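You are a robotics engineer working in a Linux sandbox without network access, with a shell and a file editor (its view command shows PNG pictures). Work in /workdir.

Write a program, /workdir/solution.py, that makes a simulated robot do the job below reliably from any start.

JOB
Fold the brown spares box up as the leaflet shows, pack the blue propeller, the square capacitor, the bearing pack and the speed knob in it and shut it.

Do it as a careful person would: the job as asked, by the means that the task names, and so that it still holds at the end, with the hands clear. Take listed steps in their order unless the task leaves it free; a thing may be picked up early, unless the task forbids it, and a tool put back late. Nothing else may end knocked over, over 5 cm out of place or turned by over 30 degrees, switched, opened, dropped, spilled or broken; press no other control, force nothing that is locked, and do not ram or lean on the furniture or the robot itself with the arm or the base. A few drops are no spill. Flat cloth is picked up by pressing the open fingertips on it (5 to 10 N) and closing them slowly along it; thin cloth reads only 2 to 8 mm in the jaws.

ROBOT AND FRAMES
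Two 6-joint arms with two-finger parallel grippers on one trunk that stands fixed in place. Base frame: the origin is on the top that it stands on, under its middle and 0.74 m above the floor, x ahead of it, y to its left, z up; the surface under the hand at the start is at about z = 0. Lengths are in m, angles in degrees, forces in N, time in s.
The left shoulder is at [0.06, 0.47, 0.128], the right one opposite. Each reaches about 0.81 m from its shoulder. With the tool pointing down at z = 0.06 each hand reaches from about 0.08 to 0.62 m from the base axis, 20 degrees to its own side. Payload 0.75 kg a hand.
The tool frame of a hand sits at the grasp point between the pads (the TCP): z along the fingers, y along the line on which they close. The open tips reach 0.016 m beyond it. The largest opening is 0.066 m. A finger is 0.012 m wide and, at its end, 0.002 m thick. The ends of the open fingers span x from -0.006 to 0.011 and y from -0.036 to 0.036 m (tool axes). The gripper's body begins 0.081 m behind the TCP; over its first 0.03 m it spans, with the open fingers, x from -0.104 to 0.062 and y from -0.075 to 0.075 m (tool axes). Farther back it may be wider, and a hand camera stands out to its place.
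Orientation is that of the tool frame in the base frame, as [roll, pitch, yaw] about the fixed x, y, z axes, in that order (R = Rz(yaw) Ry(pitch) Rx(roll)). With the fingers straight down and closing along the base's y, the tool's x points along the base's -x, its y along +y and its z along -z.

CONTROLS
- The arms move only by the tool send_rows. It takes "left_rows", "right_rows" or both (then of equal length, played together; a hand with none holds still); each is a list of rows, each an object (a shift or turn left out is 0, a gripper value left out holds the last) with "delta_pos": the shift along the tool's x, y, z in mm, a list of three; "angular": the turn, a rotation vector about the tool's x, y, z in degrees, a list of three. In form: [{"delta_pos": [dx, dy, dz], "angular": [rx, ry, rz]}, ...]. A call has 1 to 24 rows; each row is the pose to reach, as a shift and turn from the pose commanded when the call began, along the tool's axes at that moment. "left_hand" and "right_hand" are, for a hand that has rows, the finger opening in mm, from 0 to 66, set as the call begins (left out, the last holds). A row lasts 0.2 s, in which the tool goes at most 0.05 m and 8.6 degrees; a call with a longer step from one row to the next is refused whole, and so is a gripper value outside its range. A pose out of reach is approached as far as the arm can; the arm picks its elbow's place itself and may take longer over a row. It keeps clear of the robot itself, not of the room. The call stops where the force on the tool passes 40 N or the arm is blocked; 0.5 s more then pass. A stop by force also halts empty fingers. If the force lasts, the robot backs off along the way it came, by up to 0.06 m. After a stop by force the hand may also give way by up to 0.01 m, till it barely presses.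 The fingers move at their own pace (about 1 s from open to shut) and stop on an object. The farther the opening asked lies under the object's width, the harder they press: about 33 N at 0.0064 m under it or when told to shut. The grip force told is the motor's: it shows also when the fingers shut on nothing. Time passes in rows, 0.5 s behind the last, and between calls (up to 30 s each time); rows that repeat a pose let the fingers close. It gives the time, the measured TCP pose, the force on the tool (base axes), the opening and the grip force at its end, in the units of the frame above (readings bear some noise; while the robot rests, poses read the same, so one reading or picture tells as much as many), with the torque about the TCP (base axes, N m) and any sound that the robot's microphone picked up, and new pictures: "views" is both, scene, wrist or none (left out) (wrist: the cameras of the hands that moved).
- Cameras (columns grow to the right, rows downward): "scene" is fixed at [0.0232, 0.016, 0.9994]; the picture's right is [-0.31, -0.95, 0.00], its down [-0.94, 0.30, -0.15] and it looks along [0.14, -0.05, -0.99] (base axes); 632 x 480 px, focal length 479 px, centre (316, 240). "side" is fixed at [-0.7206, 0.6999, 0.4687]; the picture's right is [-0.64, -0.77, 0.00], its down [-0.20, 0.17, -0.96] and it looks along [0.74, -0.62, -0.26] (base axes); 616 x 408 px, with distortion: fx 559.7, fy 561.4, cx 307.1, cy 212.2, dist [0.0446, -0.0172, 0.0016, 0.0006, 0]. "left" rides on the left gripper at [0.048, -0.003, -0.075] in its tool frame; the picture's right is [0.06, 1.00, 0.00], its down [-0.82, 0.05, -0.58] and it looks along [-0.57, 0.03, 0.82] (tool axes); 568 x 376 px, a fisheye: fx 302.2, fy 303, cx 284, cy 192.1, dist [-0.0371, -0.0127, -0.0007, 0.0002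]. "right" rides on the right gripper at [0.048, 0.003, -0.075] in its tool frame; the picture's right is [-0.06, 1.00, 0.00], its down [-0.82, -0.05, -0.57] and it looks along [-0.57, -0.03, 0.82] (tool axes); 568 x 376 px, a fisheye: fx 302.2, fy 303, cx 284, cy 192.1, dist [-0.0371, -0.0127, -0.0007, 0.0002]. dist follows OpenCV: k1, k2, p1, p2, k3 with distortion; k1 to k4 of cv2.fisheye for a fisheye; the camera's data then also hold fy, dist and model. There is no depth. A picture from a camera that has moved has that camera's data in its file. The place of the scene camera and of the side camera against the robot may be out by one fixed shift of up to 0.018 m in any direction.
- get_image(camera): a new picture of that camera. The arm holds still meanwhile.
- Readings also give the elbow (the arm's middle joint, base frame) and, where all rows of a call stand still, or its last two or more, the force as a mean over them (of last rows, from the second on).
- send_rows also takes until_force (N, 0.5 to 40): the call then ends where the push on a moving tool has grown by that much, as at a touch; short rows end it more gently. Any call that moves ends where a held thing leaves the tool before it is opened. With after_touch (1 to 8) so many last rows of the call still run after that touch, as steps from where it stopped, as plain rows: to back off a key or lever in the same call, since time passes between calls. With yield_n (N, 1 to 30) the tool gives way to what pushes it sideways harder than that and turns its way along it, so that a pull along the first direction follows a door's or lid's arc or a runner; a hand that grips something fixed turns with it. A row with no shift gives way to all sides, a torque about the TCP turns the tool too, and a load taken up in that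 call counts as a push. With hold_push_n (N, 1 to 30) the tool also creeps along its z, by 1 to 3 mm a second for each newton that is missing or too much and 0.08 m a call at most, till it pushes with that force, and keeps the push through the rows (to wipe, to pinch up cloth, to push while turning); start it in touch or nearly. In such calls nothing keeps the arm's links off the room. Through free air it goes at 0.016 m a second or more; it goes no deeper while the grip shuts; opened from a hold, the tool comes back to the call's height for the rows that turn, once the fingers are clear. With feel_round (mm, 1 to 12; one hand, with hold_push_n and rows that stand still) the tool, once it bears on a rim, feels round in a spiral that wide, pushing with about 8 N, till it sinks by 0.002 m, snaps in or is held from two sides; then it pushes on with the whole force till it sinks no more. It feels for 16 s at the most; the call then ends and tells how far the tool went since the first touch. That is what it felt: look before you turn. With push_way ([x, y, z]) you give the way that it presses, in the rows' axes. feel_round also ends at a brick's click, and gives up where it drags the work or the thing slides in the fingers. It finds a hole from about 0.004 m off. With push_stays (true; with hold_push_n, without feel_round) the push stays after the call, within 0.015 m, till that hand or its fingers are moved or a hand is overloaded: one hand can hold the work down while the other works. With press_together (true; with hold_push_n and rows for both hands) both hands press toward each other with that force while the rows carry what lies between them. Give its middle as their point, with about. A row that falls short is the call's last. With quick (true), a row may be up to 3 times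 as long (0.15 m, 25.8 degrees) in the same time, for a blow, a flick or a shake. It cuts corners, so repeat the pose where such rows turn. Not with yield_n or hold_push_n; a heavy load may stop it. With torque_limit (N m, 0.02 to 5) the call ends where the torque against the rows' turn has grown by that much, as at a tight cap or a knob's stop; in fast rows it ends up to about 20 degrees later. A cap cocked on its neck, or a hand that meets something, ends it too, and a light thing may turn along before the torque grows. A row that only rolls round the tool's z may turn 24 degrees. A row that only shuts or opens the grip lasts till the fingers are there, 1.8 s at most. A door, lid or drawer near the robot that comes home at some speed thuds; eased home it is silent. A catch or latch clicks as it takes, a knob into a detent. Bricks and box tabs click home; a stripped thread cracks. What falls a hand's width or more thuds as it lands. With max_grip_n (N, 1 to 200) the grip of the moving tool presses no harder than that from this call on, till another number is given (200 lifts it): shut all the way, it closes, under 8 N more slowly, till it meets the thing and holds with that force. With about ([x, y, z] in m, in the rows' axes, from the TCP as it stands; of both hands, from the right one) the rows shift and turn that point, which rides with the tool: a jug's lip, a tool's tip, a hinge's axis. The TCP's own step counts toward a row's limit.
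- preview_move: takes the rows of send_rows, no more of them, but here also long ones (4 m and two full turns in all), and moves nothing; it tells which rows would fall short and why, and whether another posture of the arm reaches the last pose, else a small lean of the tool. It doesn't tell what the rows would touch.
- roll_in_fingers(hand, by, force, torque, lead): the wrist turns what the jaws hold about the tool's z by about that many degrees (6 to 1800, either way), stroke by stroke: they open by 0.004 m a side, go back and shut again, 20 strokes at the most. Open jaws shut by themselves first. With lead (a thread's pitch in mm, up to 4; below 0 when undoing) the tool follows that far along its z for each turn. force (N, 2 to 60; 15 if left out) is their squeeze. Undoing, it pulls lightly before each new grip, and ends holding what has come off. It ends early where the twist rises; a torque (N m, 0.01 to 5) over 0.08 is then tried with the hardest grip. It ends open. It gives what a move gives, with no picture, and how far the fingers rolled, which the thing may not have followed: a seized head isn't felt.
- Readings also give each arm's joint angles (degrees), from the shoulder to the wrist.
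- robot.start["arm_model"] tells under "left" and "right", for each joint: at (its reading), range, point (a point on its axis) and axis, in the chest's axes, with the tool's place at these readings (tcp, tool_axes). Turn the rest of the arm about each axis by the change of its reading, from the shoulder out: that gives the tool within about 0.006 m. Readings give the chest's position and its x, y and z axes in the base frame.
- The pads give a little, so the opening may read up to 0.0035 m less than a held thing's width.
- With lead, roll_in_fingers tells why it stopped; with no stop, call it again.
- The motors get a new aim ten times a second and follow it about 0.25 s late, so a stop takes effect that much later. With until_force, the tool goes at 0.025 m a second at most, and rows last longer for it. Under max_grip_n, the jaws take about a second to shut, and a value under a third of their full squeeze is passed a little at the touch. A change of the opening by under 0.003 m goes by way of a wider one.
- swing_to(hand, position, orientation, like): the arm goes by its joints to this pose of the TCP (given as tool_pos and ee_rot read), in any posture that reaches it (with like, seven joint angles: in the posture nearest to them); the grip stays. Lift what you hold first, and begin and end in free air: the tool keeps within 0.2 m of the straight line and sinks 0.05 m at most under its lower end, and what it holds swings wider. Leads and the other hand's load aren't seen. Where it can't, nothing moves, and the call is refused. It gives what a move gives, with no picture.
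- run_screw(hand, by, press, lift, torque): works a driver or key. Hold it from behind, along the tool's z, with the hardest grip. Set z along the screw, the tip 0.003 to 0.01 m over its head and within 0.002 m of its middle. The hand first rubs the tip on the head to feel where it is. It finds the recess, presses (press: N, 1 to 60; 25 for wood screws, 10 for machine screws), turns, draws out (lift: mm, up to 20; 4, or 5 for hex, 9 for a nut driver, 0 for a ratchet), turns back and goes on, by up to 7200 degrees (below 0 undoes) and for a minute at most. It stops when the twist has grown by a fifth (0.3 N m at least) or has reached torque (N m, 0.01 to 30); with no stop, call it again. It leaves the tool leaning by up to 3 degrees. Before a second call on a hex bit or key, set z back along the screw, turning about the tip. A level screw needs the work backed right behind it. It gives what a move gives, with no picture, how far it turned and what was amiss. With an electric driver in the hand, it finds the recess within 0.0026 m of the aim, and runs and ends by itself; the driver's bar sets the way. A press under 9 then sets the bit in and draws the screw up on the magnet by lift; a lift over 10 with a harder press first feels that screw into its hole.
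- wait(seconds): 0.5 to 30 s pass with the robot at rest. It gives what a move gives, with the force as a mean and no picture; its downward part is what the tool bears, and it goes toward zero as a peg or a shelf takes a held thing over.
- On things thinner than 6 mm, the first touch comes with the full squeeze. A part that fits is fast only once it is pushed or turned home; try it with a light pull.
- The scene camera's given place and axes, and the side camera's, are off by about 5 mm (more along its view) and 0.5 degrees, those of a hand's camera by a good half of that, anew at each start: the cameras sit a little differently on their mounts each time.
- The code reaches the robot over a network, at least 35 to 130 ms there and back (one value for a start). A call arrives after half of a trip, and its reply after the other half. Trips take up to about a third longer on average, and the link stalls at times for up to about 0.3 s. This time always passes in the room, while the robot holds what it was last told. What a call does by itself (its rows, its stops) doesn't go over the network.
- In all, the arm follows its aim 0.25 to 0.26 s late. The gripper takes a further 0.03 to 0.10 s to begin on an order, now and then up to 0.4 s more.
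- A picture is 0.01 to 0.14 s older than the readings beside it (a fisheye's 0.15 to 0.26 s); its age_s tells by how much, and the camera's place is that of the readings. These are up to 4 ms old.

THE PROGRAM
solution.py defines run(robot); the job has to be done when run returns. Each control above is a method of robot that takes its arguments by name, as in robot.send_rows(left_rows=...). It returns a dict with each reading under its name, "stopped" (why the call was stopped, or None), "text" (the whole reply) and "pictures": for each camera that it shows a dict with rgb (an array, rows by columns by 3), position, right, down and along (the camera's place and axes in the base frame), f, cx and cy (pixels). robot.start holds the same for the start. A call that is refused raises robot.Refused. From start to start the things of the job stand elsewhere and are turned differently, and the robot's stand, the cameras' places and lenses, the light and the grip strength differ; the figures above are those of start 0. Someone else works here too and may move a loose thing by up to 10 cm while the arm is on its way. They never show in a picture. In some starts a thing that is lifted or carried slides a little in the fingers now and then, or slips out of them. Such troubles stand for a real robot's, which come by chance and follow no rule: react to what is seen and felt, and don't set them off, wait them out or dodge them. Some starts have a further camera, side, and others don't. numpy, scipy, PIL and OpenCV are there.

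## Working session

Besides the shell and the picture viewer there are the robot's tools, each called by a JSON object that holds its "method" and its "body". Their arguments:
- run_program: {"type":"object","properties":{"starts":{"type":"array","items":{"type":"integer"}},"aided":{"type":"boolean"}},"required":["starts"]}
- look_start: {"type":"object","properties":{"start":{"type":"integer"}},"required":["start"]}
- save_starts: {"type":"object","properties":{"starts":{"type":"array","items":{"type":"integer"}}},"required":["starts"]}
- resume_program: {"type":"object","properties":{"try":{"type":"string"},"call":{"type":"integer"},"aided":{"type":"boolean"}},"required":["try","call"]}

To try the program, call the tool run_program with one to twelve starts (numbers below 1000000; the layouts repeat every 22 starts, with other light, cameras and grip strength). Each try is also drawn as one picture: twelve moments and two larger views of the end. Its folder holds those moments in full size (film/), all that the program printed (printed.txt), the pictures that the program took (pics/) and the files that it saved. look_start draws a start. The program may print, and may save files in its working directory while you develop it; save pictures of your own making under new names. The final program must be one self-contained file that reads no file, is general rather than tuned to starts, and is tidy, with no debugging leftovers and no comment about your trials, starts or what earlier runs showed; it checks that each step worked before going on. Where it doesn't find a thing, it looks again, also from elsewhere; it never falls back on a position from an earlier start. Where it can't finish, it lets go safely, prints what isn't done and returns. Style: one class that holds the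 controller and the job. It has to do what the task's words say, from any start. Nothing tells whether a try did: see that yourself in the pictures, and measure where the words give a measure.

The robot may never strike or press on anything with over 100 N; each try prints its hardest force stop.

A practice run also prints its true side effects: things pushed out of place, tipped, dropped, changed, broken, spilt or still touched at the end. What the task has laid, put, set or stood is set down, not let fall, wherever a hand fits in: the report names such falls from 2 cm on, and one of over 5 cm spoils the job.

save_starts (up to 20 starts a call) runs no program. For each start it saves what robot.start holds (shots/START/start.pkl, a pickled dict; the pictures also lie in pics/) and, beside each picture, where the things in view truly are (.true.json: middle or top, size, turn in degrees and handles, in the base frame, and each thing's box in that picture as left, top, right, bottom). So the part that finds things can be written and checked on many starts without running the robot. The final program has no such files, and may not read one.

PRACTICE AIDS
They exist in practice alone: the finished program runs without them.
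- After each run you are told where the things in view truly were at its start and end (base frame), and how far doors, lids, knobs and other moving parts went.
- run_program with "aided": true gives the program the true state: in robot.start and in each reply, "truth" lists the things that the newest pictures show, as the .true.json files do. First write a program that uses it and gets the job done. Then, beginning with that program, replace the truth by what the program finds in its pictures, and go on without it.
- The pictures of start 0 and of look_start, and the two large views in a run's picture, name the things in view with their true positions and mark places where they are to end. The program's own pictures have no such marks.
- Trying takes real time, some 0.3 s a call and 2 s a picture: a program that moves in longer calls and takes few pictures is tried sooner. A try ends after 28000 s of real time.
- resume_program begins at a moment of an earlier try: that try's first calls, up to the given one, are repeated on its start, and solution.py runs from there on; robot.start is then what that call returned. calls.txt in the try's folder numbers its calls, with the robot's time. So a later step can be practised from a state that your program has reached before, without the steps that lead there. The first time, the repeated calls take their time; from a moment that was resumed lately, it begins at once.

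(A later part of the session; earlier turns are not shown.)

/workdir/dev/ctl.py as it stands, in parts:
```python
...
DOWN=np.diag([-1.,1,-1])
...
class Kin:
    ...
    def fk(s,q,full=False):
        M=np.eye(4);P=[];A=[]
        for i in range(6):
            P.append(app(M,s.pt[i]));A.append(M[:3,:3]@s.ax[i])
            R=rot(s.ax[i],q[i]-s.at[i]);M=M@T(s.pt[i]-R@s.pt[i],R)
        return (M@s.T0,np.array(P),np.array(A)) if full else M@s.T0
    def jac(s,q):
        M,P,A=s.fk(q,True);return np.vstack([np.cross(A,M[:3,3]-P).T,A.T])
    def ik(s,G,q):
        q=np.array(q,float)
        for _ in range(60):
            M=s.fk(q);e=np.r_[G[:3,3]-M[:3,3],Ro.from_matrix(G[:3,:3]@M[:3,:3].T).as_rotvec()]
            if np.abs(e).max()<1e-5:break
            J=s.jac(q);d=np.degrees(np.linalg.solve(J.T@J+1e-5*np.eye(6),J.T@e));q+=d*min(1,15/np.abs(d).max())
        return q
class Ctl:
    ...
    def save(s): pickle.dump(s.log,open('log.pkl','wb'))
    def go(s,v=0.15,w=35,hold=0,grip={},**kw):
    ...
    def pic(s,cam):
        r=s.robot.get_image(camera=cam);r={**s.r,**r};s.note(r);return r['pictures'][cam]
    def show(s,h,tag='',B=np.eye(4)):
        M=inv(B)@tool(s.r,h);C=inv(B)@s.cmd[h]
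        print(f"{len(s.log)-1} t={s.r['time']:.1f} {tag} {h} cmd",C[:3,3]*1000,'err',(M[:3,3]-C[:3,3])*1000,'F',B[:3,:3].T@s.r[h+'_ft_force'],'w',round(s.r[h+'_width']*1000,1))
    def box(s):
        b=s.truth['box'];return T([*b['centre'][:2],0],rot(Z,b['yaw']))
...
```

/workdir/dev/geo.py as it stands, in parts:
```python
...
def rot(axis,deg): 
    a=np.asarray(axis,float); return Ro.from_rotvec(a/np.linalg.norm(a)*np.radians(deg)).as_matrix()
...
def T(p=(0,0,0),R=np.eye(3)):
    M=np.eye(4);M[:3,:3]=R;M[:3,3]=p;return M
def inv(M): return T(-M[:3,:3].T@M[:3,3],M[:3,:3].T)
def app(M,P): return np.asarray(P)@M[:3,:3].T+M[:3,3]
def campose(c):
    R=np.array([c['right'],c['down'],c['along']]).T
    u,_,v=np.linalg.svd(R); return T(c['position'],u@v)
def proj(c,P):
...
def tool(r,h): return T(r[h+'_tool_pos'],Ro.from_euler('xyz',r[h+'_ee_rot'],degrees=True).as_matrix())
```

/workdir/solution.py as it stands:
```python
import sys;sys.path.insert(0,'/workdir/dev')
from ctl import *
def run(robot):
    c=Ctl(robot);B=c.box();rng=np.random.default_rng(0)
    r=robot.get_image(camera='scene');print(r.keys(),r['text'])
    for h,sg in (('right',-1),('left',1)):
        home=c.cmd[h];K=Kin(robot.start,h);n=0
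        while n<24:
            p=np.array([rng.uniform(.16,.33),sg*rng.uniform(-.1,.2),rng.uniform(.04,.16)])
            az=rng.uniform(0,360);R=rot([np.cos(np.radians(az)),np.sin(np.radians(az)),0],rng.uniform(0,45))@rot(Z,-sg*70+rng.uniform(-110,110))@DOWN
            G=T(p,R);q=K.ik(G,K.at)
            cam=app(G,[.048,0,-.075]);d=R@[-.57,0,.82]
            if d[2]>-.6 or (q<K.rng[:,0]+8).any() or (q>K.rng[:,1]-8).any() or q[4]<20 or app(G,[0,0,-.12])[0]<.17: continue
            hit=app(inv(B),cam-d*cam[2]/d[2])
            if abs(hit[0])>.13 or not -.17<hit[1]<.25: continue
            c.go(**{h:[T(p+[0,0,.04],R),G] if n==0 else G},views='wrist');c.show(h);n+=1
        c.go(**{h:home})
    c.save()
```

```bash
cd /workdir && head -c 400 runs/004_start2/printed.txt
cat > dev/flat.py <<'E'
from geo import *
from scipy.ndimage import map_coordinates
HALF=np.array([(0,-179.3),(28,-179.3),(31,-181.6),(64,-181.6),(67,-179.3),(80.7,-179.3),(83.5,-135),(90,-134.8),(121.5,-134.8),(132.5,-115),(132.5,-76),(134.7,-75.7),(134.7,75.7),(132.5,76),(132.5,112),(121.5,131.5),(90,131.5),(83,134),(96,141),(110,158),(121.5,178),(121.5,255),(83,267),(81.7,274),(77,275),(65,315),(0,315)])/1000
OUT=np.vstack([HALF,(HALF*[-1,1])[::-1][1:-1]])
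def samples(step=.004):
    P=[];N=[];I=[]
    for i,(a,b) in enumerate(zip(OUT,np.roll(OUT,-1,0))):
        L=np.linalg.norm(b-a)
        if L<.012: continue
        for t in np.linspace(.003/L,1-.003/L,int(L/step)):
            P.append(a+(b-a)*t);N.append([(b-a)[1]/L,-(b-a)[0]/L]);I.append(i)
    return np.c_[P,np.full(len(P),.003)],np.c_[N,np.zeros(len(N))],np.array(I)
SP,SN,SI=samples()
def chroma(rgb):
    im=cv2.GaussianBlur(rgb.astype(np.float32),(0,0),.8)
    return (im[...,0]-im[...,2])/(im.sum(2)+20),im.mean(2)
def fit(c,Tcb,reach=(45,30,20,12,8,5,4,4)):
    ch,gr=chroma(c['rgb']);h,w=ch.shape
    for Rr in reach:
        P=app(Tcb,SP);uv=proj(c,P);t=proj(c,app(Tcb,SP+np.cross(Z,SN)*1e-4))-uv;o=proj(c,app(Tcb,SP+SN*1e-4))-uv
        n=np.c_[t[:,1],-t[:,0]];n/=np.linalg.norm(n,axis=1)[:,None];n*=np.sign((n*o).sum(1))[:,None]
        sc=(n*o).sum(1)/1e-4
        low=((proj(c,app(Tcb,SP*[1,1,0]))-uv)*n).sum(1)>0
        Q=SP.copy();Q[low,2]=0;P=app(Tcb,Q);uv=proj(c,P)
        s=np.arange(-Rr-4,Rr+5);g=uv[:,None]+s[None,:,None]*n[:,None]
        C=map_coordinates(ch,[g[...,1],g[...,0]],order=1,cval=np.nan);G=map_coordinates(gr,[g[...,1],g[...,0]],order=1)
        d=C[:,3:-5]-C[:,5:-3];big=C[:,:-8]-C[:,8:]
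        d=np.where((G[:,8:]>70)&(G[:,:-8]>60)&(big>.09),d,0);d=np.nan_to_num(d)
        k=d.argmax(1);i=np.arange(len(k));ok=(d[i,k]>.03)&(k>0)&(k<2*Rr)&(P[:,2]>0);k=np.clip(k,1,2*Rr-1)
        off=k-Rr+np.clip(.5*(d[i,k+1]-d[i,k-1])/(2*d[i,k]-d[i,k+1]-d[i,k-1]+1e-9),-.5,.5)
        tg=(uv+off[:,None]*n)[ok];n=n[ok];Q=Q[ok]
        if ok.sum()<20: return None
        for it in range(4):
            P=app(Tcb,Q);e=((tg-proj(c,P))*n).sum(1)
            J=np.array([((proj(c,P+1e-5*(np.eye(3)[j] if j<3 else np.cross(np.eye(3)[j-3],P)))-proj(c,P))*n).sum(1)/1e-5 for j in range(6)]).T
            W=1/(1+(e/max(.7,Rr/6))**2)
            A=J.T@(J*W[:,None])+np.diag([1e4]*3+[300]*3)
            x=np.linalg.solve(A,J.T@(W*e));Tcb=T(x[:3],Ro.from_rotvec(x[3:]).as_matrix())@Tcb
    return dict(T=Tcb,e=e,ok=ok,sc=sc[ok],A=A,tg=tg,low=low[ok])
E
cat > tools/cal.py <<'E'
import sys;sys.path.insert(0,'/workdir/dev')
from ctl import *;from flat import *
res={};ims=[];out=[]
for run in sys.argv[1:]:
  L=pickle.load(open(run+'/log.pkl','rb'));st=L[0]['r']
  th={t['name']:t for l in L for t in l['r'].get('truth',[])}
  b=th['brown spares box'];d=np.array(th['brown spares box lid flap']['centre'])-th['brown spares box inner wall']['centre']
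  B=T([*b['centre'][:2],0],rot(Z,np.degrees(np.arctan2(-d[0],d[1]))))
  print(run)
  for l in L[1:]:
    r=l['r']
    for h,c in r['pictures'].items():
        C=campose(c);f=fit(c,inv(C)@B)
        if f is None: continue
        Ct=B@inv(f['T']);M=tool(r,h);Mt=Ct@inv(C)@M
        q=np.array(r[h+'_joint angles'])[Kin.J]
        sd=np.sqrt(np.diag(np.linalg.inv(f['A'])))[:3].max()*1000
        if sd>1.0: continue
        out.append((run,h,q,M,Mt,Kin(st,h),l['cmd'][h]))
        if len(out)%3==0: print(h,q,'dp',(Mt[:3,3]-M[:3,3])*1000,'dr',Ro.from_matrix(Mt[:3,:3]@M[:3,:3].T).as_rotvec(degrees=True),len(f['e']),round(np.median(abs(f['e'])),2),round(sd,1))
        for i,e in zip(np.where(f['ok'])[0],f['e']/f['sc']): res.setdefault(i,[]).append(e)
        im=c['rgb'][...,::-1].copy()
        for u in proj(c,app(inv(C)@B,SP)): cv2.circle(im,tuple(np.round(u).astype(int)),1,(0,0,255),-1)
        for u in proj(c,app(f['T'],SP)): cv2.circle(im,tuple(np.round(u).astype(int)),1,(0,255,0),-1)
        ims.append(im)
cv2.imwrite('view/a.png',np.hstack(ims[2:40:13]))
pickle.dump(out,open('view/cal.pkl','wb'))
for j in np.unique(SI):
    v=[np.median(res[i])*1000 if i in res else np.nan for i in np.where(SI==j)[0]];k=max(1,len(v)//3)
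    print(OUT[j]*1000,np.array([np.nanmean(v[:k]),np.nanmean(v),np.nanmean(v[-k:])]),end=';')
E
python3 tools/cal.py runs/004_start2 runs/004_start12
```

```text
dict_keys(['stopped', 'text', 'taken', 'truth', 'pictures']) taken
1 t=3.1  right cmd [ 242.6 -166.8  152.1] err [ 2.9 -0.3  2.5] F [ 0.7 -0.3  1.2] w 66.0
2 t=5.9  right cmd [261.   -1.4  87. ] err [ 2.2 -4.6 -2.5] F [-1.8 -4.1  0. ] w 66.0
3 t=10.2  right cmd [217.1  54.9  94. ] err [ 4.2 -4.  -5.5] F [-1.5 -8.  -0.4] w 66.0
4 t=14.9  right cmd [228.8  40.4  50.9] err [ 4.9 -2.9 -4.6] F [ -1.7 -runs/004_start2
right [ 91.1  -7.6 125.6 -48.2  59.2 -77.4] dp [10.5 -9.8 -1.8] dr [-2.5  1.  -0.9] 215 0.19 0.7
right [ 73.8  -1.7 131.7  26.1  16.3  83.6] dp [ 5.6 -4.3  0.3] dr [-1.8  1.2  1.2] 180 0.12 0.6
left [ 69.4   6.3 105.3  -4.4  67.7 -31.4] dp [ -3.2 -13.4  -1. ] dr [-2.7 -1.8  0.6] 183 0.16 0.7
runs/004_start12
right [ 62.3  -7.4 128.1  31.5  38.   77. ] dp [5.6 3.3 6.1] dr [ 2.  -0.2 -1.4] 180 0.27 0.8
right [75.6 29.6 84.6 -4.6 66.9 30.1] dp [2.  7.2 5. ] dr [ 2.6  2.4 -3.5] 132 0.15 0.6
left [ 63.2  57.3  25.2  -6.2 125.   -4.5] dp [3.7 5.8 6.6] dr [ 1.7  0.7 -0.2] 158 0.28 0.9
left [72.6 32.3 72.3 -5.7 79.4 -0.7] dp [4.3 6.9 6.5] dr [0.4 1.2 3. ] 140 0.19 0.9
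[   0.  -179.3] [-0.2 -0.2 -0.2];[  31.  -181.6] [0.3 0.4 0.3];[  67.  -179.3] [-0.4 -0.4 -0.4];[  80.7 -179.3] [-0.   0.   0.1];[  90.  -134.8] [-0.  -0.1 -0.1];[ 121.5 -134.8] [0.7 0.4 0. ];[ 132.5 -115. ] [0.2 0.2 0.1];[134.7 -75.7] [-0.1 -0.1 -0.2];[132.5  76. ] [-0.3 -0.1 -0. ];[132.5 112. ] [-0.2  0.3  0.5];[121.5 131.5] [0.5 0.6 0.7];[ 83. 134.] [0.4 0.7 1.1];[ 96. 141.] [0.9 1.1 0.9];[110. 158.] [0.6 0.4 0. ];[121.5 178. ] [0.  0.1 0.2];[121.5 255. ] [-0.8  0.1  0.4];[ 77. 275.] [-0.1  0.1  0.2];[ 65. 315.] [-0.3 -0.1  0. ];[  0. 315.] [ 0.1 -0.1 -0. ];[-65. 315.] [-0.1 -0.1 -0.2];[-83. 267.] [ 0.4 -0.1 -0.8];[-121.5  255. ] [-0.1 -0.   0.1];[-121.5  178. ] [0.1 0.3 0.4];[-110.  158.] [1.  0.8 0.2];[-96. 141.] [1.9 0.7 1.5];[-90.  131.5] [0.4 0.5 0.4];[-121.5  131.5] [0.9 0.5 0.1];[-132.5  112. ] [-0.1 -0.1  0. ];[-134.7   75.7] [-0.2 -0.2 -0.2];[-132.5  -76. ] [0.  0.1 0.1];[-132.5 -115. ] [-0.1  0.3  0.7];[-121.5 -134.8] [ 0.  0. -0.];[ -83.5 -135. ] [-0.   0.   0.1];[ -80.7 -179.3] [-0.2 -0.4 -0.4];[ -64.  -181.6] [0.6 0.5 0.4];[ -28.  -179.3] [-0.2 -0.2 -0.1];
```

View /workdir/view/a.png

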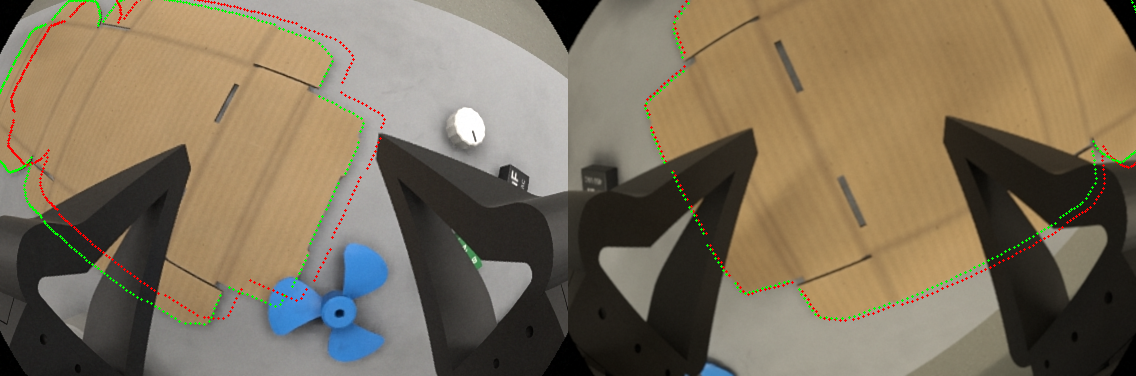

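```bash
cd /workdir && sed -i 's/if sd>1.0: continue/if sd>2.5 or np.median(abs(f["e"]))>.4: continue/; s/if len(out)%3==0: print/if 0: print/; s/out.append((run,h,q,M,Mt,Kin(st,h),l\[.cmd.\]\[h\]))/out.append((run,h,q,M,Mt,Kin(st,h),l["cmd"][h],C,Ct,f["A"],r[h+"_ft_force"],r[h+"_ft_torque"]))/' tools/cal.py && python3 tools/cal.py runs/004_start2 runs/004_start12 >/dev/null; cat > tools/cal2.py <<'E'
import sys;sys.path.insert(0,'/workdir/dev')
from ctl import *
from scipy.optimize import least_squares
out=pickle.load(open('view/cal.pkl','rb'))
def ex(x): return T(x[:3],Ro.from_rotvec(x[3:]).as_matrix())
def lg(M): return np.r_[M[:3,3],Ro.from_matrix(M[:3,:3]).as_rotvec()]
for key in sorted({o[:2] for o in out}):
  D=[o for o in out if o[:2]==key];K=D[0][5]
  print(key,len(D),'fk-vs-reading',np.std([lg(inv(K.fk(o[2]))@o[3])*1000 for o in D],0))
  for name,sig in dict(off=[2]*6+[.003]*3+[.006]*3+[1e-6]*15, sag=[2]*6+[.003]*3+[.006]*3+[5]*3+[1e-6]*12,play=[2]*6+[.003]*3+[.006]*3+[5]*3+[.5]*6+[1e-6]*6,tool=[2]*6+[.003]*3+[.006]*3+[5]*3+[.5]*6+[.003]*3+[.03]*3).items():
    sig=np.array(sig+[.0005,.0005,.002])
    def pred(x,o):
        q=o[2];M,P,A=K.fk(q,True);tau=K.jac(q).T@np.r_[o[10],o[11]]
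        g=np.cross(A,app(M,[0,0,-.1])-P)[:,2]
        dq=x[:6]+np.array([0,x[12],x[13],x[14],x[14],0])*g+x[15:21]*np.tanh(tau/[.5,.5,.3,.1,.1,.03])
        return T([x[27],x[28],0],rot(Z,np.degrees(x[29])))@K.fk(q+dq)@inv(M)@o[3]@ex(x[21:27])@inv(o[3])@o[7]@ex(x[6:12])
    def res(u):
        x=u*sig;return np.concatenate([np.linalg.cholesky(np.linalg.inv(np.linalg.inv(o[9])+np.diag([.0002**2]*3+[.001**2]*3))).T@lg(inv(pred(x,o))@o[8]) for o in D]+[u])
    s=least_squares(res,np.zeros(len(sig)),loss='soft_l1',max_nfev=15);x=s.x*sig
    E=np.array([app(pred(x,o)@inv(o[7]),o[3][:3,3])-o[4][:3,3] for o in D])*1000
    print(' ',name,round(s.cost),'tip med',np.median(abs(E),0),'max',abs(E).max(0),'off',x[:6],'cam',x[6:9]*1000,np.degrees(x[9:12]),'sag',x[12:15],'play',x[15:21].round(2)*10,x[21:24]*1000,np.degrees(x[24:27]))
E
python3 tools/cal2.py
```

```text
('runs/004_start12', 'left') 16 fk-vs-reading [0.2 0.2 0.3 0.5 0.8 1. ]
  off 620 tip med [1.1 1.3 1.7] max [7.8 9.8 8.3] off [-0.6  0.3 -0.4  0.2  1.5 -0.2] cam [ 2.   1.9 -3.9] [-0.2  0.1  0.1] sag [-0. -0. -0.] play [-0.  0. -0. -0.  0.  0.] [ 0.  0. -0.] [-0. -0.  0.]
  sag 583 tip med [1.1 1.4 1.6] max [7.  7.7 8.8] off [-0.7  0.9 -1.2  0.3  2.4 -0.2] cam [ 0.5  0.3 -0.1] [-0.1  0.3  0.2] sag [  1.4  -0.  -10.9] play [-0. -0. -0.  0.  0.  0.] [-0.  0. -0.] [-0. -0.  0.]
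  play 443 tip med [1.4 1.4 1.4] max [7.3 9.2 7.7] off [-0.7  0.3 -1.2  0.6  2.1 -0.2] cam [ 1.  -0.1  0.8] [0.1 0.3 0.2] sag [  0.7  -0.5 -16.7] play [-1.7  3.9 -4.1  2.6  5.1 12.1] [-0.  0.  0.] [-0.  0. -0.]
  tool 452 tip med [2.2 1.2 1.3] max [6.8 7.4 7.6] off [-1.   0.1 -1.6  0.7  2.1 -0.3] cam [0.5 0.2 0.1] [-0.  0.  0.] sag [  0.3  -2.5 -11.8] play [-2.3  3.6 -3.6  1.9  5.  12.3] [-0.2  0.5 -0. ] [-0.5  0.2  0.2]
('runs/004_start12', 'right') 22 fk-vs-reading [0.2 0.3 0.3 0.9 0.9 0.9]
  off 654 tip med [1.1 1.7 1. ] max [7.4 8.7 4.5] off [-0.2 -0.3  0.2  2.1 -1.8  0.6] cam [ 0.8  4.7 -0.4] [0.  0.1 0. ] sag [ 0. -0.  0.] play [-0. -0.  0. -0.  0.  0.] [-0.  0. -0.] [-0.  0.  0.]
  sag 651 tip med [0.9 1.6 1. ] max [6.7 8.8 4.6] off [-0.3 -1.   0.5  2.1 -1.8  0.6] cam [0.5 4.3 0.1] [-0.   0.1  0.1] sag [-1. -0.  1.] play [-0. -0.  0. -0.  0.  0.] [-0.  0. -0.] [-0.  0. -0.]
  play 580 tip med [1.4 1.8 0.7] max [6.  7.7 5. ] off [-0.2 -0.7  1.1  2.1 -1.6  0.6] cam [-0.1  4.   1.7] [0.  0.2 0.1] sag [-0.2  2.3 -2.4] play [-0.1 -0.6  2.7 -2.8 -2.3  6.2] [-0. -0.  0.] [-0.  0.  0.]
  tool 579 tip med [1.4 1.8 0.7] max [6.  7.7 5.1] off [-0.2 -0.7  1.1  2.1 -1.6  0.4] cam [0.2 2.1 0.8] [-0.1 -0.   0. ] sag [-0.2  2.4 -2.5] play [-0.1 -0.5  2.7 -2.8 -2.3  6.2] [-2.  -0.  -0.3] [-0.3  0.1  0.2]
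('runs/004_start2', 'left') 15 fk-vs-reading [0.3 0.2 0.2 0.7 1.1 0.8]
  off 520 tip med [2.5 1.6 2.3] max [ 5.6  5.2 12. ] off [ 1.5  1.4 -1.3 -0.8 -2.9  2.2] cam [ 2.6  3.9 -2.8] [ 0.3  0.1 -0.1] sag [ 0.  0. -0.] play [-0.  0. -0.  0.  0.  0.] [-0.  0. -0.] [-0.  0. -0.]
  sag 531 tip med [3.7 1.1 2. ] max [9.3 4.4 6.4] off [ 0.7 -1.3 -0.4 -0.1 -2.6  2.9] cam [0.3 0.8 2.3] [ 0.4  0.  -0.1] sag [-2.6 -2.2 -6.3] play [-0.  0.  0.  0.  0.  0.] [-0.  0.  0.] [ 0.  0. -0.]
  play 407 tip med [2.7 1.2 2. ] max [6.9 5.7 7.8] off [ 1.  -2.1 -0.8 -0.6 -1.8  3.2] cam [ 0.  -1.1  7.5] [ 0.4 -0.1 -0.2] sag [ -3.5  -1.2 -12. ] play [-1.9  3.5 -3.   3.8  0.6  7.3] [-0.  0.  0.] [ 0.  0. -0.]
  tool 380 tip med [2.6 1.3 2.5] max [6.2 5.3 7.9] off [ 1.  -2.1 -1.  -0.7 -1.7  2. ] cam [-0.  -0.5  3.8] [ 0.   0.  -0.1] sag [ -4.   -0.6 -14.7] play [-2.5  3.1 -3.   4.   1.6  7.8] [-1.2  0.1  3.4] [ 0.1  0.6 -1.1]
('runs/004_start2', 'right') 16 fk-vs-reading [0.2 0.2 0.3 0.8 0.7 0.8]
  off 347 tip med [1.  0.7 0.9] max [ 2.7 10.3  5.6] off [-1.8 -0.4  0.7  2.2  1.2 -1.2] cam [ 0.5 -0.8 -3.3] [ 0.  -0.  -0.1] sag [-0.  0. -0.] play [ 0.  0. -0. -0. -0.  0.] [ 0.  0. -0.] [ 0. -0. -0.]
  sag 337 tip med [0.8 0.6 0.8] max [ 4.5 10.1  5.6] off [-1.6  0.6  1.   2.   1.2 -1.1] cam [ 1.   0.1 -3.9] [ 0.2 -0.1 -0.1] sag [ 1.4  2.3 -0.2] play [-0.  0.  0. -0. -0.  0.] [ 0.  0. -0.] [ 0.  0. -0.]
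  play 328 tip med [0.5 0.7 0.9] max [ 3.8 10.1  6. ] off [-1.5  0.2  1.3  2.   1.5 -1.1] cam [ 1.  -0.6 -2.5] [ 0.2 -0.1 -0.1] sag [ 0.9  4.  -3.4] play [ 0.1  0.7 -0.4 -0.5 -0.1  2.5] [ 0.  0. -0.] [ 0.  0. -0.]
  tool 324 tip med [0.7 0.7 0.8] max [ 3.4 10.3  5.9] off [-1.7  0.1  0.8  2.1  1.5 -0.7] cam [ 0.3 -0.5 -1.6] [ 0.  0. -0.] sag [ 0.7  2.  -3.2] play [ 0.1  0.7 -0.7 -0.6  0.3  3.2] [ 1.1  0.3 -0.9] [ 0.1  0.2 -0.4]
```

```bash
cd /workdir && cat > solution.py <<'E'
import sys;sys.path.insert(0,'/workdir/dev')
from ctl import *
def run(robot):
    sys.stdout=open('out.txt','w',buffering=1)
    c=Ctl(robot);B=c.box();rng=np.random.default_rng(1)
    for h,sg in (('right',-1),('left',1)):
        K=Kin(robot.start,h);n=0;q0=K.at
        def goj(q):
            nonlocal q0
            m=int(abs(q-q0).max()/4)+2;P=[K.fk(q0+(q-q0)*t) for t in np.linspace(0,1,m)[1:]]
            for M in P: M[2,3]=max(M[2,3],.04)
            c.go(**{h:P},v=.22,w=40,hold=2);q0=q
        while n<36:
            p=np.array([rng.uniform(.16,.33),sg*rng.uniform(-.1,.2),rng.uniform(.05,.16)])
            az=rng.uniform(0,360);R=rot([np.cos(np.radians(az)),np.sin(np.radians(az)),0],rng.uniform(0,45))@rot(Z,-sg*70+rng.uniform(-110,110))@DOWN
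            G=T(p,R);q=K.ik(G,K.at)
            cam=app(G,[.048,0,-.075]);d=R@[-.57,0,.82]
            if d[2]>-.7 or (q<K.rng[:,0]+8).any() or (q>K.rng[:,1]-8).any() or q[4]<20 or app(G,[0,0,-.12])[0]<.17: continue
            hit=app(inv(B),cam-d*cam[2]/d[2])
            if abs(hit[0])>.1 or not -.17<hit[1]<.25: continue
            goj(q);c.pic(h);c.show(h);n+=1
        goj(K.at)
    c.save()
E
```

```text
(no output)
```

{"method": "run_program", "body": {"starts": [2], "aided": true}}

```text
start 2: the program ran to its end; ended at 406 s after 174 calls; force stops 0; side effects: none; picture: runs/005_start2/film.png
truly, at the start (base frame, m): brown spares box middle [0.233, -0.007, 0.002], turned -15.0 degrees; blue propeller middle [0.119, -0.202, 0.011], turned 91.0 degrees; brown spares box inside top [0.233, -0.006, 0.003], turned -15.0 degrees; square capacitor middle [0.235, -0.353, 0.009], turned -11.0 degrees; bearing pack middle [0.166, -0.294, 0.009], turned 126.0 degrees; speed knob middle [0.279, -0.294, 0.009], turned 113.0 degrees; brown spares box lid flap middle [0.307, 0.278, 0.002], turned to 0.0 degrees (shut 90.0, open 0.0); brown spares box inner wall middle [0.193, -0.16, 0.002], turned to -0.0 degrees (shut 90.0, open 0.0); brown spares box right front ear middle [0.313, -0.137, 0.002], turned to -0.0 degrees (shut 90.0, open 0.0); brown spares box wall top middle [0.2, -0.134, 0.002], turned to -0.0 degrees (shut 90.0, open 0.0); brown spares box front wall middle [0.206, -0.107, 0.002], turned to -0.0 degrees (shut 90.0, open 0.0); brown spares box lid middle [0.283, 0.188, 0.002], turned to -0.0 degrees (shut 90.0, open 0.0); brown spares box right lid wing middle [0.381, 0.165, 0.002], turned to 0.0 degrees (shut 90.0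, open 0.0); brown spares box left lid wing middle [0.187, 0.216, 0.002], turned to 0.0 degrees (shut 90.0, open 0.0)
truly, at the end (base frame, m): brown spares box middle [0.233, -0.007, 0.002], turned -15.0 degrees; blue propeller middle [0.119, -0.202, 0.011], turned 91.0 degrees; brown spares box inside top [0.233, -0.006, 0.003], turned -15.0 degrees; square capacitor middle [0.235, -0.353, 0.009], turned -11.0 degrees; bearing pack middle [0.166, -0.294, 0.009], turned 126.0 degrees; speed knob middle [0.279, -0.294, 0.009], turned 113.0 degrees; brown spares box lid flap middle [0.307, 0.278, 0.002], turned to 0.0 degrees (shut 90.0, open 0.0); brown spares box inner wall middle [0.193, -0.16, 0.002], turned to -0.0 degrees (shut 90.0, open 0.0); brown spares box right front ear middle [0.313, -0.137, 0.002], turned to -0.0 degrees (shut 90.0, open 0.0); brown spares box wall top middle [0.2, -0.134, 0.002], turned to -0.0 degrees (shut 90.0, open 0.0); brown spares box front wall middle [0.206, -0.107, 0.002], turned to -0.0 degrees (shut 90.0, open 0.0); brown spares box right lid wing middle [0.381, 0.165, 0.002], turned to 0.0 degrees (shut 90.0, open 0.0); brown spares box lid middle [0.283, 0.188, 0.002], turned to -0.0 degrees (shut 90.0, open 0.0); brown spares box left lid wing middle [0.187, 0.216, 0.002], turned to 0.0 degrees (shut 90.0, open 0.0)
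truly, parts that move: brown spares box lid flap turns from 90 (shut) to 0 (open) degrees: 0 at the start, 0 to 0 on the way, 0 at the end; brown spares box inner wall turns from 90 (shut) to 0 (open) degrees: -0 at the start, -0 to -0 on the way, -0 at the end; brown spares box right front ear turns from 90 (shut) to 0 (open) degrees: -0 at the start, -0 to -0 on the way, -0 at the end; brown spares box wall top turns from 90 (shut) to 0 (open) degrees: -0 at the start, -0 to -0 on the way, -0 at the end; brown spares box front wall turns from 90 (shut) to 0 (open) degrees: -0 at the start, -0 to -0 on the way, -0 at the end; brown spares box lid turns from 90 (shut) to 0 (open) degrees: -0 at the start, -0 to -0 on the way, -0 at the end; brown spares box right lid wing turns from 90 (shut) to 0 (open) degrees: 0 at the start, 0 to 0 on the way, 0 at the end; brown spares box left lid wing turns from 90 (shut) to 0 (open) degrees: 0 at the start, 0 to 0 on the way, 0 at the end
```

```bash
cd /workdir && grep TEXT runs/005_start2/out.txt; python3 tools/cal.py runs/005_start2 >/dev/null; python3 tools/cal2.py
```

```text
('runs/005_start2', 'left') 31 fk-vs-reading [0.2 0.2 0.3 1.  0.7 0.9]
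  off 110 tip med [0.9 0.6 0.5] max [7.3 3.6 4.5] off [ 1.5  0.4 -0.4 -1.  -2.9  2.8] cam [0.7 0.7 1.3] [ 0.1  0.1 -0. ] sag [-0. -0. -0.] play [-0.  0.  0.  0.  0. -0.] [-0.  0.  0.] [ 0. -0. -0.]
  sag 109 tip med [0.9 0.6 0.5] max [7.2 3.6 4.4] off [ 1.5  0.4 -0.5 -1.  -2.9  2.8] cam [0.7 0.7 1.2] [ 0.1  0.1 -0. ] sag [ 0.  -0.3  0.8] play [-0. -0.  0. -0.  0. -0.] [-0.  0.  0.] [ 0. -0.  0.]
  play 106 tip med [0.9 0.6 0.5] max [7.2 3.7 4.5] off [ 1.4  0.4 -0.5 -1.  -2.9  2.8] cam [0.6 0.8 1.2] [ 0.1  0.1 -0. ] sag [ 0.  -0.3  1. ] play [ 0.  -0.3  0.3  0.2 -0.1 -0.3] [-0.  0. -0.] [ 0. -0.  0.]
  tool 107 tip med [0.9 0.5 0.5] max [7.2 3.7 4.5] off [ 1.3  0.4 -0.4 -1.  -2.9  1.5] cam [0.3 0.2 0.6] [-0.  0. -0.] sag [-0.  -0.1  1. ] play [ 0.  -0.3  0.4  0.2 -0.1 -0.3] [-0.6  0.4  0.2] [-0.   0.1 -1.3]
('runs/005_start2', 'right') 32 fk-vs-reading [0.2 0.3 0.2 0.8 0.8 0.8]
  off 66 tip med [0.3 0.4 0.3] max [3.3 1.8 3.1] off [-1.5 -0.2  0.   2.   1.5 -1. ] cam [ 1.5 -2.4 -0.8] [-0.3 -0.3 -0.3] sag [ 0.  0. -0.] play [ 0. -0.  0.  0. -0. -0.] [0. 0. 0.] [ 0. -0. -0.]
  sag 64 tip med [0.3 0.2 0.3] max [3.2 1.5 3.2] off [-1.4 -0.5  0.5  2.   1.5 -0.9] cam [ 1.5 -2.5 -0.7] [-0.3 -0.2 -0.2] sag [-0.5  1.   0.2] play [ 0. -0. -0. -0. -0. -0.] [0. 0. 0.] [ 0. -0. -0.]
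  play 60 tip med [0.3 0.3 0.3] max [3.2 1.6 3.1] off [-1.5 -0.4  0.4  2.   1.5 -1. ] cam [ 1.5 -2.4 -0.8] [-0.3 -0.3 -0.2] sag [-0.4  0.9  0.4] play [ 0.2 -0.1  0.   0.1 -0.  -0. ] [0. 0. 0.] [ 0. -0.  0.]
  tool 59 tip med [0.3 0.3 0.3] max [3.2 1.6 3.1] off [-1.4 -0.4  0.4  2.   1.5 -0.6] cam [ 0.5 -1.  -0.4] [-0. -0. -0.] sag [-0.4  0.9  0.4] play [ 0.2 -0.1  0.   0.1 -0.  -0. ] [1.  0.6 0.2] [ 0.3 -0.3 -0.4]
```

```bash
cd /workdir
python3 - <<'E'
import sys;sys.path.insert(0,'/workdir/dev')
from ctl import *
np.set_printoptions(precision=2)
L=pickle.load(open('runs/005_start2/log.pkl','rb'));st=L[0]['r']
for h in H:
    K=Kin(st,h);E=[];TA=[];S=[];Q=[];qp=K.at
    for l in L[1:]:
        r=l['r']
        if h not in r['pictures']: continue
        q=np.array(r[h+'_joint angles'])[Kin.J];q=K.ik(tool(r,h),q);qc=K.ik(l['cmd'][h],q)
        E.append(q-qc);TA.append(K.jac(q).T@np.r_[r[h+'_ft_force'],r[h+'_ft_torque']]);S.append(np.sign(qc-qp));qp=qc;Q.append(q)
    E,TA,S,Q=map(np.array,(E,TA,S,Q))
    for j in range(6):
        k=np.polyfit(np.radians(E[:,j]),TA[:,j],1)
        print(h,j,'kp',k,'res',np.std(np.polyval(k,np.radians(E[:,j]))-TA[:,j]).round(3),'\n  +',np.sort(E[S[:,j]>0,j])[::2],'\n  -',np.sort(E[S[:,j]<0,j])[::2])
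    M,P,A=K.fk(np.zeros(6),True);print(M.round(4).tolist(),P.round(4).tolist(),A.round(3).tolist())
E
```

```text
left 0 kp [42.26  0.03] res 0.372 
  + [-0.43 -0.36 -0.34 -0.3  -0.28 -0.25 -0.22 -0.19 -0.14 -0.07] 
  - [0.09 0.19 0.22 0.27 0.31 0.4  0.44 0.49]
left 1 kp [-1.55  0.33] res 0.618 
  + [0.02 0.04 0.13 0.14 0.19 0.24 0.31 0.39 0.45 0.7  1.27] 
  - [0.76 1.01 1.07 1.14 1.35 1.56 1.7  2.  ]
left 2 kp [132.43   0.12] res 1.195 
  + [-0.79 -0.65 -0.58 -0.47 -0.36 -0.3  -0.2  -0.13] 
  - [-1.06  0.18  0.32  0.41  0.48  0.52  0.6   0.68  0.96  1.16]
left 3 kp [6.81 0.13] res 0.171 
  + [-1.44 -1.29 -1.24 -1.2  -1.11 -1.04 -1.03 -0.94 -0.88] 
  - [-1.99 -1.13 -1.07 -1.01 -1.   -0.96 -0.91 -0.86 -0.77 -0.49]
left 4 kp [-63.58   0.39] res 1.245 
  + [-0.48 -0.3  -0.15 -0.04  0.02  0.1   0.19  0.2   0.23  0.87] 
  - [-0.23 -0.22 -0.02  0.02  0.09  0.17  0.3   0.37  0.47]
left 5 kp [ 7.02 -0.03] res 0.05 
  + [-0.45 -0.26 -0.13 -0.02  0.02  0.03  0.07  0.11  0.28] 
  - [-0.32  0.38  0.45  0.51  0.61  0.67  0.69  0.74  0.87]
[[1.0, 0.0009, -0.0008, 0.1198], [-0.0009, 1.0, 0.0, 0.47], [0.0008, -0.0, 1.0, 0.928], [0.0, 0.0, 0.0, 1.0]] [[0.0601, 0.47, 0.0802], [0.0601, 0.47, 0.1282], [0.1197, 0.47, 0.4283], [0.1197, 0.47, 0.6282], [0.1198, 0.47, 0.7283], [0.1198, 0.47, 0.833]] [[0.0, 0.0, -1.0], [0.0, 1.0, 0.0], [0.0, 1.0, 0.0], [0.0, -0.0, -1.0], [0.0, 1.0, 0.0], [-0.0, -0.0, -1.0]]
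right 0 kp [27.08  0.02] res 0.365 
  + [-0.42 -0.32 -0.27 -0.23 -0.2  -0.17 -0.09] 
  - [0.07 0.19 0.23 0.24 0.29 0.31 0.33 0.34 0.36 0.4  0.5 ]
right 1 kp [-7.78  0.48] res 0.52 
  + [-0.17  0.03  0.11  0.21  0.29  0.36  0.44  0.48  0.77  0.83] 
  - [0.77 0.82 1.12 1.2  1.27 1.53 1.61 1.91]
right 2 kp [150.68   0.53] res 1.363 
  + [-1.14 -0.74 -0.49 -0.44 -0.42 -0.39 -0.26 -0.24 -0.08] 
  - [-0.62 -0.09  0.04  0.04  0.28  0.32  0.33  0.45  0.55]
right 3 kp [6.65 0.1 ] res 0.119 
  + [-1.12 -0.89 -0.85 -0.78 -0.76 -0.73 -0.72 -0.7  -0.64 -0.53] 
  - [-0.78 -0.67 -0.65 -0.64 -0.48 -0.41 -0.38 -0.26]
right 4 kp [32.32 -0.04] res 1.297 
  + [-0.05  0.04  0.07  0.08  0.14  0.27  0.54] 
  - [-0.04  0.07  0.14  0.18  0.18  0.22  0.26  0.34  0.4   0.45  0.79]
right 5 kp [ 8.98 -0.02] res 0.047 
  + [-0.8  -0.54 -0.34 -0.22 -0.17 -0.09 -0.04  0.04  0.09] 
  - [0.09 0.14 0.33 0.44 0.45 0.51 0.52 0.66 0.73]
[[1.0, -0.0007, -0.0009, 0.1195], [0.0007, 1.0, -0.0, -0.47], [0.0009, 0.0, 1.0, 0.9281], [0.0, 0.0, 0.0, 1.0]] [[0.0601, -0.47, 0.0802], [0.0601, -0.47, 0.1282], [0.1196, -0.47, 0.4283], [0.1197, -0.47, 0.6283], [0.1196, -0.47, 0.7283], [0.1196, -0.47, 0.8331]] [[0.0, 0.0, 1.0], [0.0, 1.0, 0.0], [0.0, 1.0, 0.0], [0.0, 0.0, 1.0], [0.0, 1.0, 0.0], [-0.0, 0.0, 1.0]]
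```

```bash
cd /workdir && cat > solution.py <<'E'
import sys;sys.path.insert(0,'/workdir/dev')
from ctl import *
def run(robot):
    sys.stdout=open('out.txt','w',buffering=1)
    c=Ctl(robot);rng=np.random.default_rng(1)
    K={h:Kin(robot.start,h) for h in H};q0={h:K[h].at for h in H};rec=[]
    def goj(q,n=None,tag=None,hold=1):
        m=n or int(max(abs(q[h]-q0[h]).max() for h in H)/4)+2
        c.go(**{h:[K[h].fk(q0[h]+(q[h]-q0[h])*t) for t in np.linspace(0,1,m+1)[1:]] for h in H},v=.22,w=40,hold=hold)
        rec.append((tag,dict(q0),dict(q),c.r));q0.update(q)
    for n in range(22):
        q={}
        for h,sg in (('right',-1),('left',1)):
          while h not in q:
            p=np.array([rng.uniform(.12,.5),sg*rng.uniform(.17,.3),rng.uniform(.11,.2)])
            az=rng.uniform(0,360);R=rot([np.cos(np.radians(az)),np.sin(np.radians(az)),0],rng.uniform(0,55))@rot(Z,-sg*50+rng.uniform(-110,110))@DOWN
            G=T(p,R);u=K[h].ik(G,K[h].at)
            if (u<K[h].rng[:,0]+12).any() or (u>K[h].rng[:,1]-12).any() or u[4]<25 or abs(u[3])>80 or app(G,[0,0,-.12])[1]*sg<.19: continue
            q[h]=u
        goj(q)
        for k in range(6):
            while 1:
                d={h:q[h]+np.where(rng.random(6)<.5,-1,1)*rng.uniform(0,4,6) for h in H}
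                for h in H:
                    b=abs(d[h]-q0[h])<2.5;d[h][b]=(q0[h]-3*np.where(q0[h]>q[h],1,-1))[b]
                break
            goj(d,n=(5,10)[k%2],tag=k%2)
        if n%7==0:
            goj(dict(q0),n=10,tag='wait')
            for s in [1]*7+[-1]*10: goj({h:q0[h]+s*.25 for h in H},n=1,tag='step')
    pickle.dump((robot.start,rec),open('rec.pkl','wb'))
E
cat > tools/fric.py <<'E'
import sys;sys.path.insert(0,'/workdir/dev')
from ctl import *
np.set_printoptions(precision=2)
for run in sys.argv[1:]:
  st,rec=pickle.load(open(run+'/rec.pkl','rb'))
  for h in H:
    K=Kin(st,h);E=[];S=[];G=[];V=[];st_=[]
    for tag,a,b,r in rec:
        q=K.ik(tool(r,h),b[h]);e=q-b[h]
        if tag in('wait','step'): st_.append(e)
        if tag not in (0,1): continue
        M,P,A=K.fk(q,True)
        pts=[(P[1]+P[2])/2,(P[2]+P[4])/2,app(M,[-.01,0,-.125])];ms=[.8,.75,.9];first=[1,2,5]
        g=[-9.81*sum(m*np.cross(A[j],p-P[j])[2] for p,m,f in zip(pts,ms,first) if j<=f) for j in range(6)]
        E.append(e);S.append(np.sign(b[h]-a[h]));G.append(g);V.append(tag)
    E,S,G,V=map(np.array,(E,S,G,V))
    for j in range(6):
        A=np.c_[np.ones(len(E)),G[:,j],-S[:,j],-S[:,j]*abs(G[:,j]),-S[:,j]*(V-.5)];x=np.linalg.lstsq(A,E[:,j],rcond=1e-4)[0]
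        print(run,h,j,'bias,sag,fr,frload,speed',x,'res',np.std(A@x-E[:,j]).round(2),'G',G[:,j].min().round(2),G[:,j].max().round(2))
  print(np.array(st_[:18]).T)
E
```

```text
(no output)
```

{"method": "run_program", "body": {"starts": [2,14]}}

```text
start 2: the program ran to its end; ended at 586 s after 249 calls; force stops 0; side effects: none; picture: runs/006_start2/film.png
truly, at the start (base frame, m): brown spares box middle [0.233, -0.007, 0.002], turned -15.0 degrees; blue propeller middle [0.119, -0.202, 0.011], turned 91.0 degrees; brown spares box inside top [0.233, -0.006, 0.003], turned -15.0 degrees; square capacitor middle [0.235, -0.353, 0.009], turned -11.0 degrees; bearing pack middle [0.166, -0.294, 0.009], turned 126.0 degrees; speed knob middle [0.279, -0.294, 0.009], turned 113.0 degrees; brown spares box lid flap middle [0.307, 0.278, 0.002], turned to 0.0 degrees (shut 90.0, open 0.0); brown spares box inner wall middle [0.193, -0.16, 0.002], turned to -0.0 degrees (shut 90.0, open 0.0); brown spares box right front ear middle [0.313, -0.137, 0.002], turned to -0.0 degrees (shut 90.0, open 0.0); brown spares box wall top middle [0.2, -0.134, 0.002], turned to -0.0 degrees (shut 90.0, open 0.0); brown spares box front wall middle [0.206, -0.107, 0.002], turned to -0.0 degrees (shut 90.0, open 0.0); brown spares box lid middle [0.283, 0.188, 0.002], turned to -0.0 degrees (shut 90.0, open 0.0); brown spares box right lid wing middle [0.381, 0.165, 0.002], turned to 0.0 degrees (shut 90.0, open 0.0); brown spares box left lid wing middle [0.187, 0.216, 0.002], turned to 0.0 degrees (shut 90.0, open 0.0)
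truly, at the end (base frame, m): brown spares box middle [0.233, -0.007, 0.002], turned -15.0 degrees; blue propeller middle [0.119, -0.202, 0.011], turned 91.0 degrees; brown spares box inside top [0.233, -0.006, 0.003], turned -15.0 degrees; square capacitor middle [0.235, -0.353, 0.009], turned -11.0 degrees; bearing pack middle [0.166, -0.294, 0.009], turned 126.0 degrees; speed knob middle [0.279, -0.294, 0.009], turned 113.0 degrees; brown spares box right front ear middle [0.313, -0.137, 0.002], turned to -0.0 degrees (shut 90.0, open 0.0); brown spares box lid middle [0.283, 0.188, 0.002], turned to -0.0 degrees (shut 90.0, open 0.0); brown spares box lid flap middle [0.307, 0.278, 0.002], turned to 0.0 degrees (shut 90.0, open 0.0); brown spares box right lid wing middle [0.381, 0.165, 0.002], turned to 0.0 degrees (shut 90.0, open 0.0); brown spares box inner wall middle [0.193, -0.16, 0.002], turned to -0.0 degrees (shut 90.0, open 0.0); brown spares box wall top middle [0.2, -0.134, 0.002], turned to -0.0 degrees (shut 90.0, open 0.0); brown spares box front wall middle [0.206, -0.107, 0.002], turned to -0.0 degrees (shut 90.0, open 0.0); brown spares box back wall middle [0.259, 0.093, 0.002], turned to -0.0 degrees (shut 90.0, open 0.0); brown spares box left lid wing middle [0.187, 0.216, 0.002], turned to 0.0 degrees (shut 90.0, open 0.0); brown spares box right side middle [0.34, -0.035, 0.002], turned to 0.0 degrees (shut 90.0, open 0.0)
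truly, parts that move: brown spares box lid flap turns from 90 (shut) to 0 (open) degrees: 0 at the start, 0 to 0 on the way, 0 at the end; brown spares box inner wall turns from 90 (shut) to 0 (open) degrees: -0 at the start, -0 to -0 on the way, -0 at the end; brown spares box right front ear turns from 90 (shut) to 0 (open) degrees: -0 at the start, -0 to -0 on the way, -0 at the end; brown spares box wall top turns from 90 (shut) to 0 (open) degrees: -0 at the start, -0 to -0 on the way, -0 at the end; brown spares box front wall turns from 90 (shut) to 0 (open) degrees: -0 at the start, -0 to -0 on the way, -0 at the end; brown spares box lid turns from 90 (shut) to 0 (open) degrees: -0 at the start, -0 to -0 on the way, -0 at the end; brown spares box right lid wing turns from 90 (shut) to 0 (open) degrees: 0 at the start, 0 to 0 on the way, 0 at the end; brown spares box left lid wing turns from 90 (shut) to 0 (open) degrees: 0 at the start, 0 to 0 on the way, 0 at the end

start 14: the program ran to its end; ended at 568 s after 249 calls; force stops 0; side effects: none; picture: runs/006_start14/film.png
truly, at the start (base frame, m): brown spares box middle [0.164, 0.018, 0.002], turned 0.0 degrees; blue propeller middle [0.086, -0.275, 0.01], turned -154.0 degrees; brown spares box inside top [0.164, 0.019, 0.003], turned 0.0 degrees; square capacitor middle [0.224, -0.311, 0.009], turned 24.0 degrees; bearing pack middle [0.316, -0.22, 0.009], turned -132.0 degrees; speed knob middle [0.283, -0.428, 0.009], turned -167.0 degrees; brown spares box lid flap middle [0.165, 0.313, 0.002], turned to 0.0 degrees (shut 90.0, open 0.0); brown spares box right lid wing middle [0.265, 0.222, 0.002], turned to 0.0 degrees (shut 90.0, open 0.0); brown spares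 box lid middle [0.165, 0.219, 0.002], turned to 0.0 degrees (shut 90.0, open 0.0)
truly, at the end (base frame, m): brown spares box middle [0.164, 0.018, 0.002], turned 0.0 degrees; blue propeller middle [0.086, -0.275, 0.01], turned -154.0 degrees; brown spares box inside top [0.164, 0.019, 0.003], turned 0.0 degrees; square capacitor middle [0.224, -0.311, 0.009], turned 24.0 degrees; bearing pack middle [0.316, -0.22, 0.009], turned -132.0 degrees; speed knob middle [0.283, -0.428, 0.009], turned -167.0 degrees; brown spares box right lid wing middle [0.265, 0.222, 0.002], turned to 0.0 degrees (shut 90.0, open 0.0); brown spares box right front ear middle [0.274, -0.088, 0.002], turned to -0.0 degrees (shut 90.0, open 0.0); brown spares box right back ear middle [0.275, 0.12, 0.002], turned to 0.0 degrees (shut 90.0, open 0.0); brown spares box inner wall middle [0.163, -0.14, 0.002], turned to 0.0 degrees (shut 90.0, open 0.0); brown spares box wall top middle [0.163, -0.113, 0.002], turned to -0.0 degrees (shut 90.0, open 0.0); brown spares box front wall middle [0.163, -0.085, 0.002], turned to -0.0 degrees (shut 90.0, open 0.0); brown spares box lid middle [0.165, 0.219, 0.002], turned to 0.0 degrees (shut 90.0, open 0.0); brown spares box lid flap middle [0.165, 0.313, 0.002], turned to 0.0 degrees (shut 90.0, open 0.0); brown spares box right side middle [0.274, 0.017, 0.002], turned to 0.0 degrees (shut 90.0, open 0.0); brown spares box back wall middle [0.164, 0.121, 0.002], turned to -0.0 degrees (shut 90.0, open 0.0)
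truly, parts that move: brown spares box lid flap turns from 90 (shut) to 0 (open) degrees: 0 at the start, 0 to 0 on the way, 0 at the end; brown spares box right lid wing turns from 90 (shut) to 0 (open) degrees: 0 at the start, 0 to 0 on the way, 0 at the end; brown spares box lid turns from 90 (shut) to 0 (open) degrees: 0 at the start, 0 to 0 on the way, 0 at the end; brown spares box right back ear turns from 90 (shut) to 0 (open) degrees: 0 at the start, 0 to 0 on the way, 0 at the end; brown spares box back wall turns from 90 (shut) to 0 (open) degrees: -0 at the start, -0 to -0 on the way, -0 at the end; brown spares box left lid wing turns from 90 (shut) to 0 (open) degrees: 0 at the start, 0 to 0 on the way, 0 at the end; brown spares box right front ear turns from 90 (shut) to 0 (open) degrees: -0 at the start, -0 to -0 on the way, -0 at the end; brown spares box inner wall turns from 90 (shut) to 0 (open) degrees: 0 at the start, 0 to 0 on the way, 0 at the end
```

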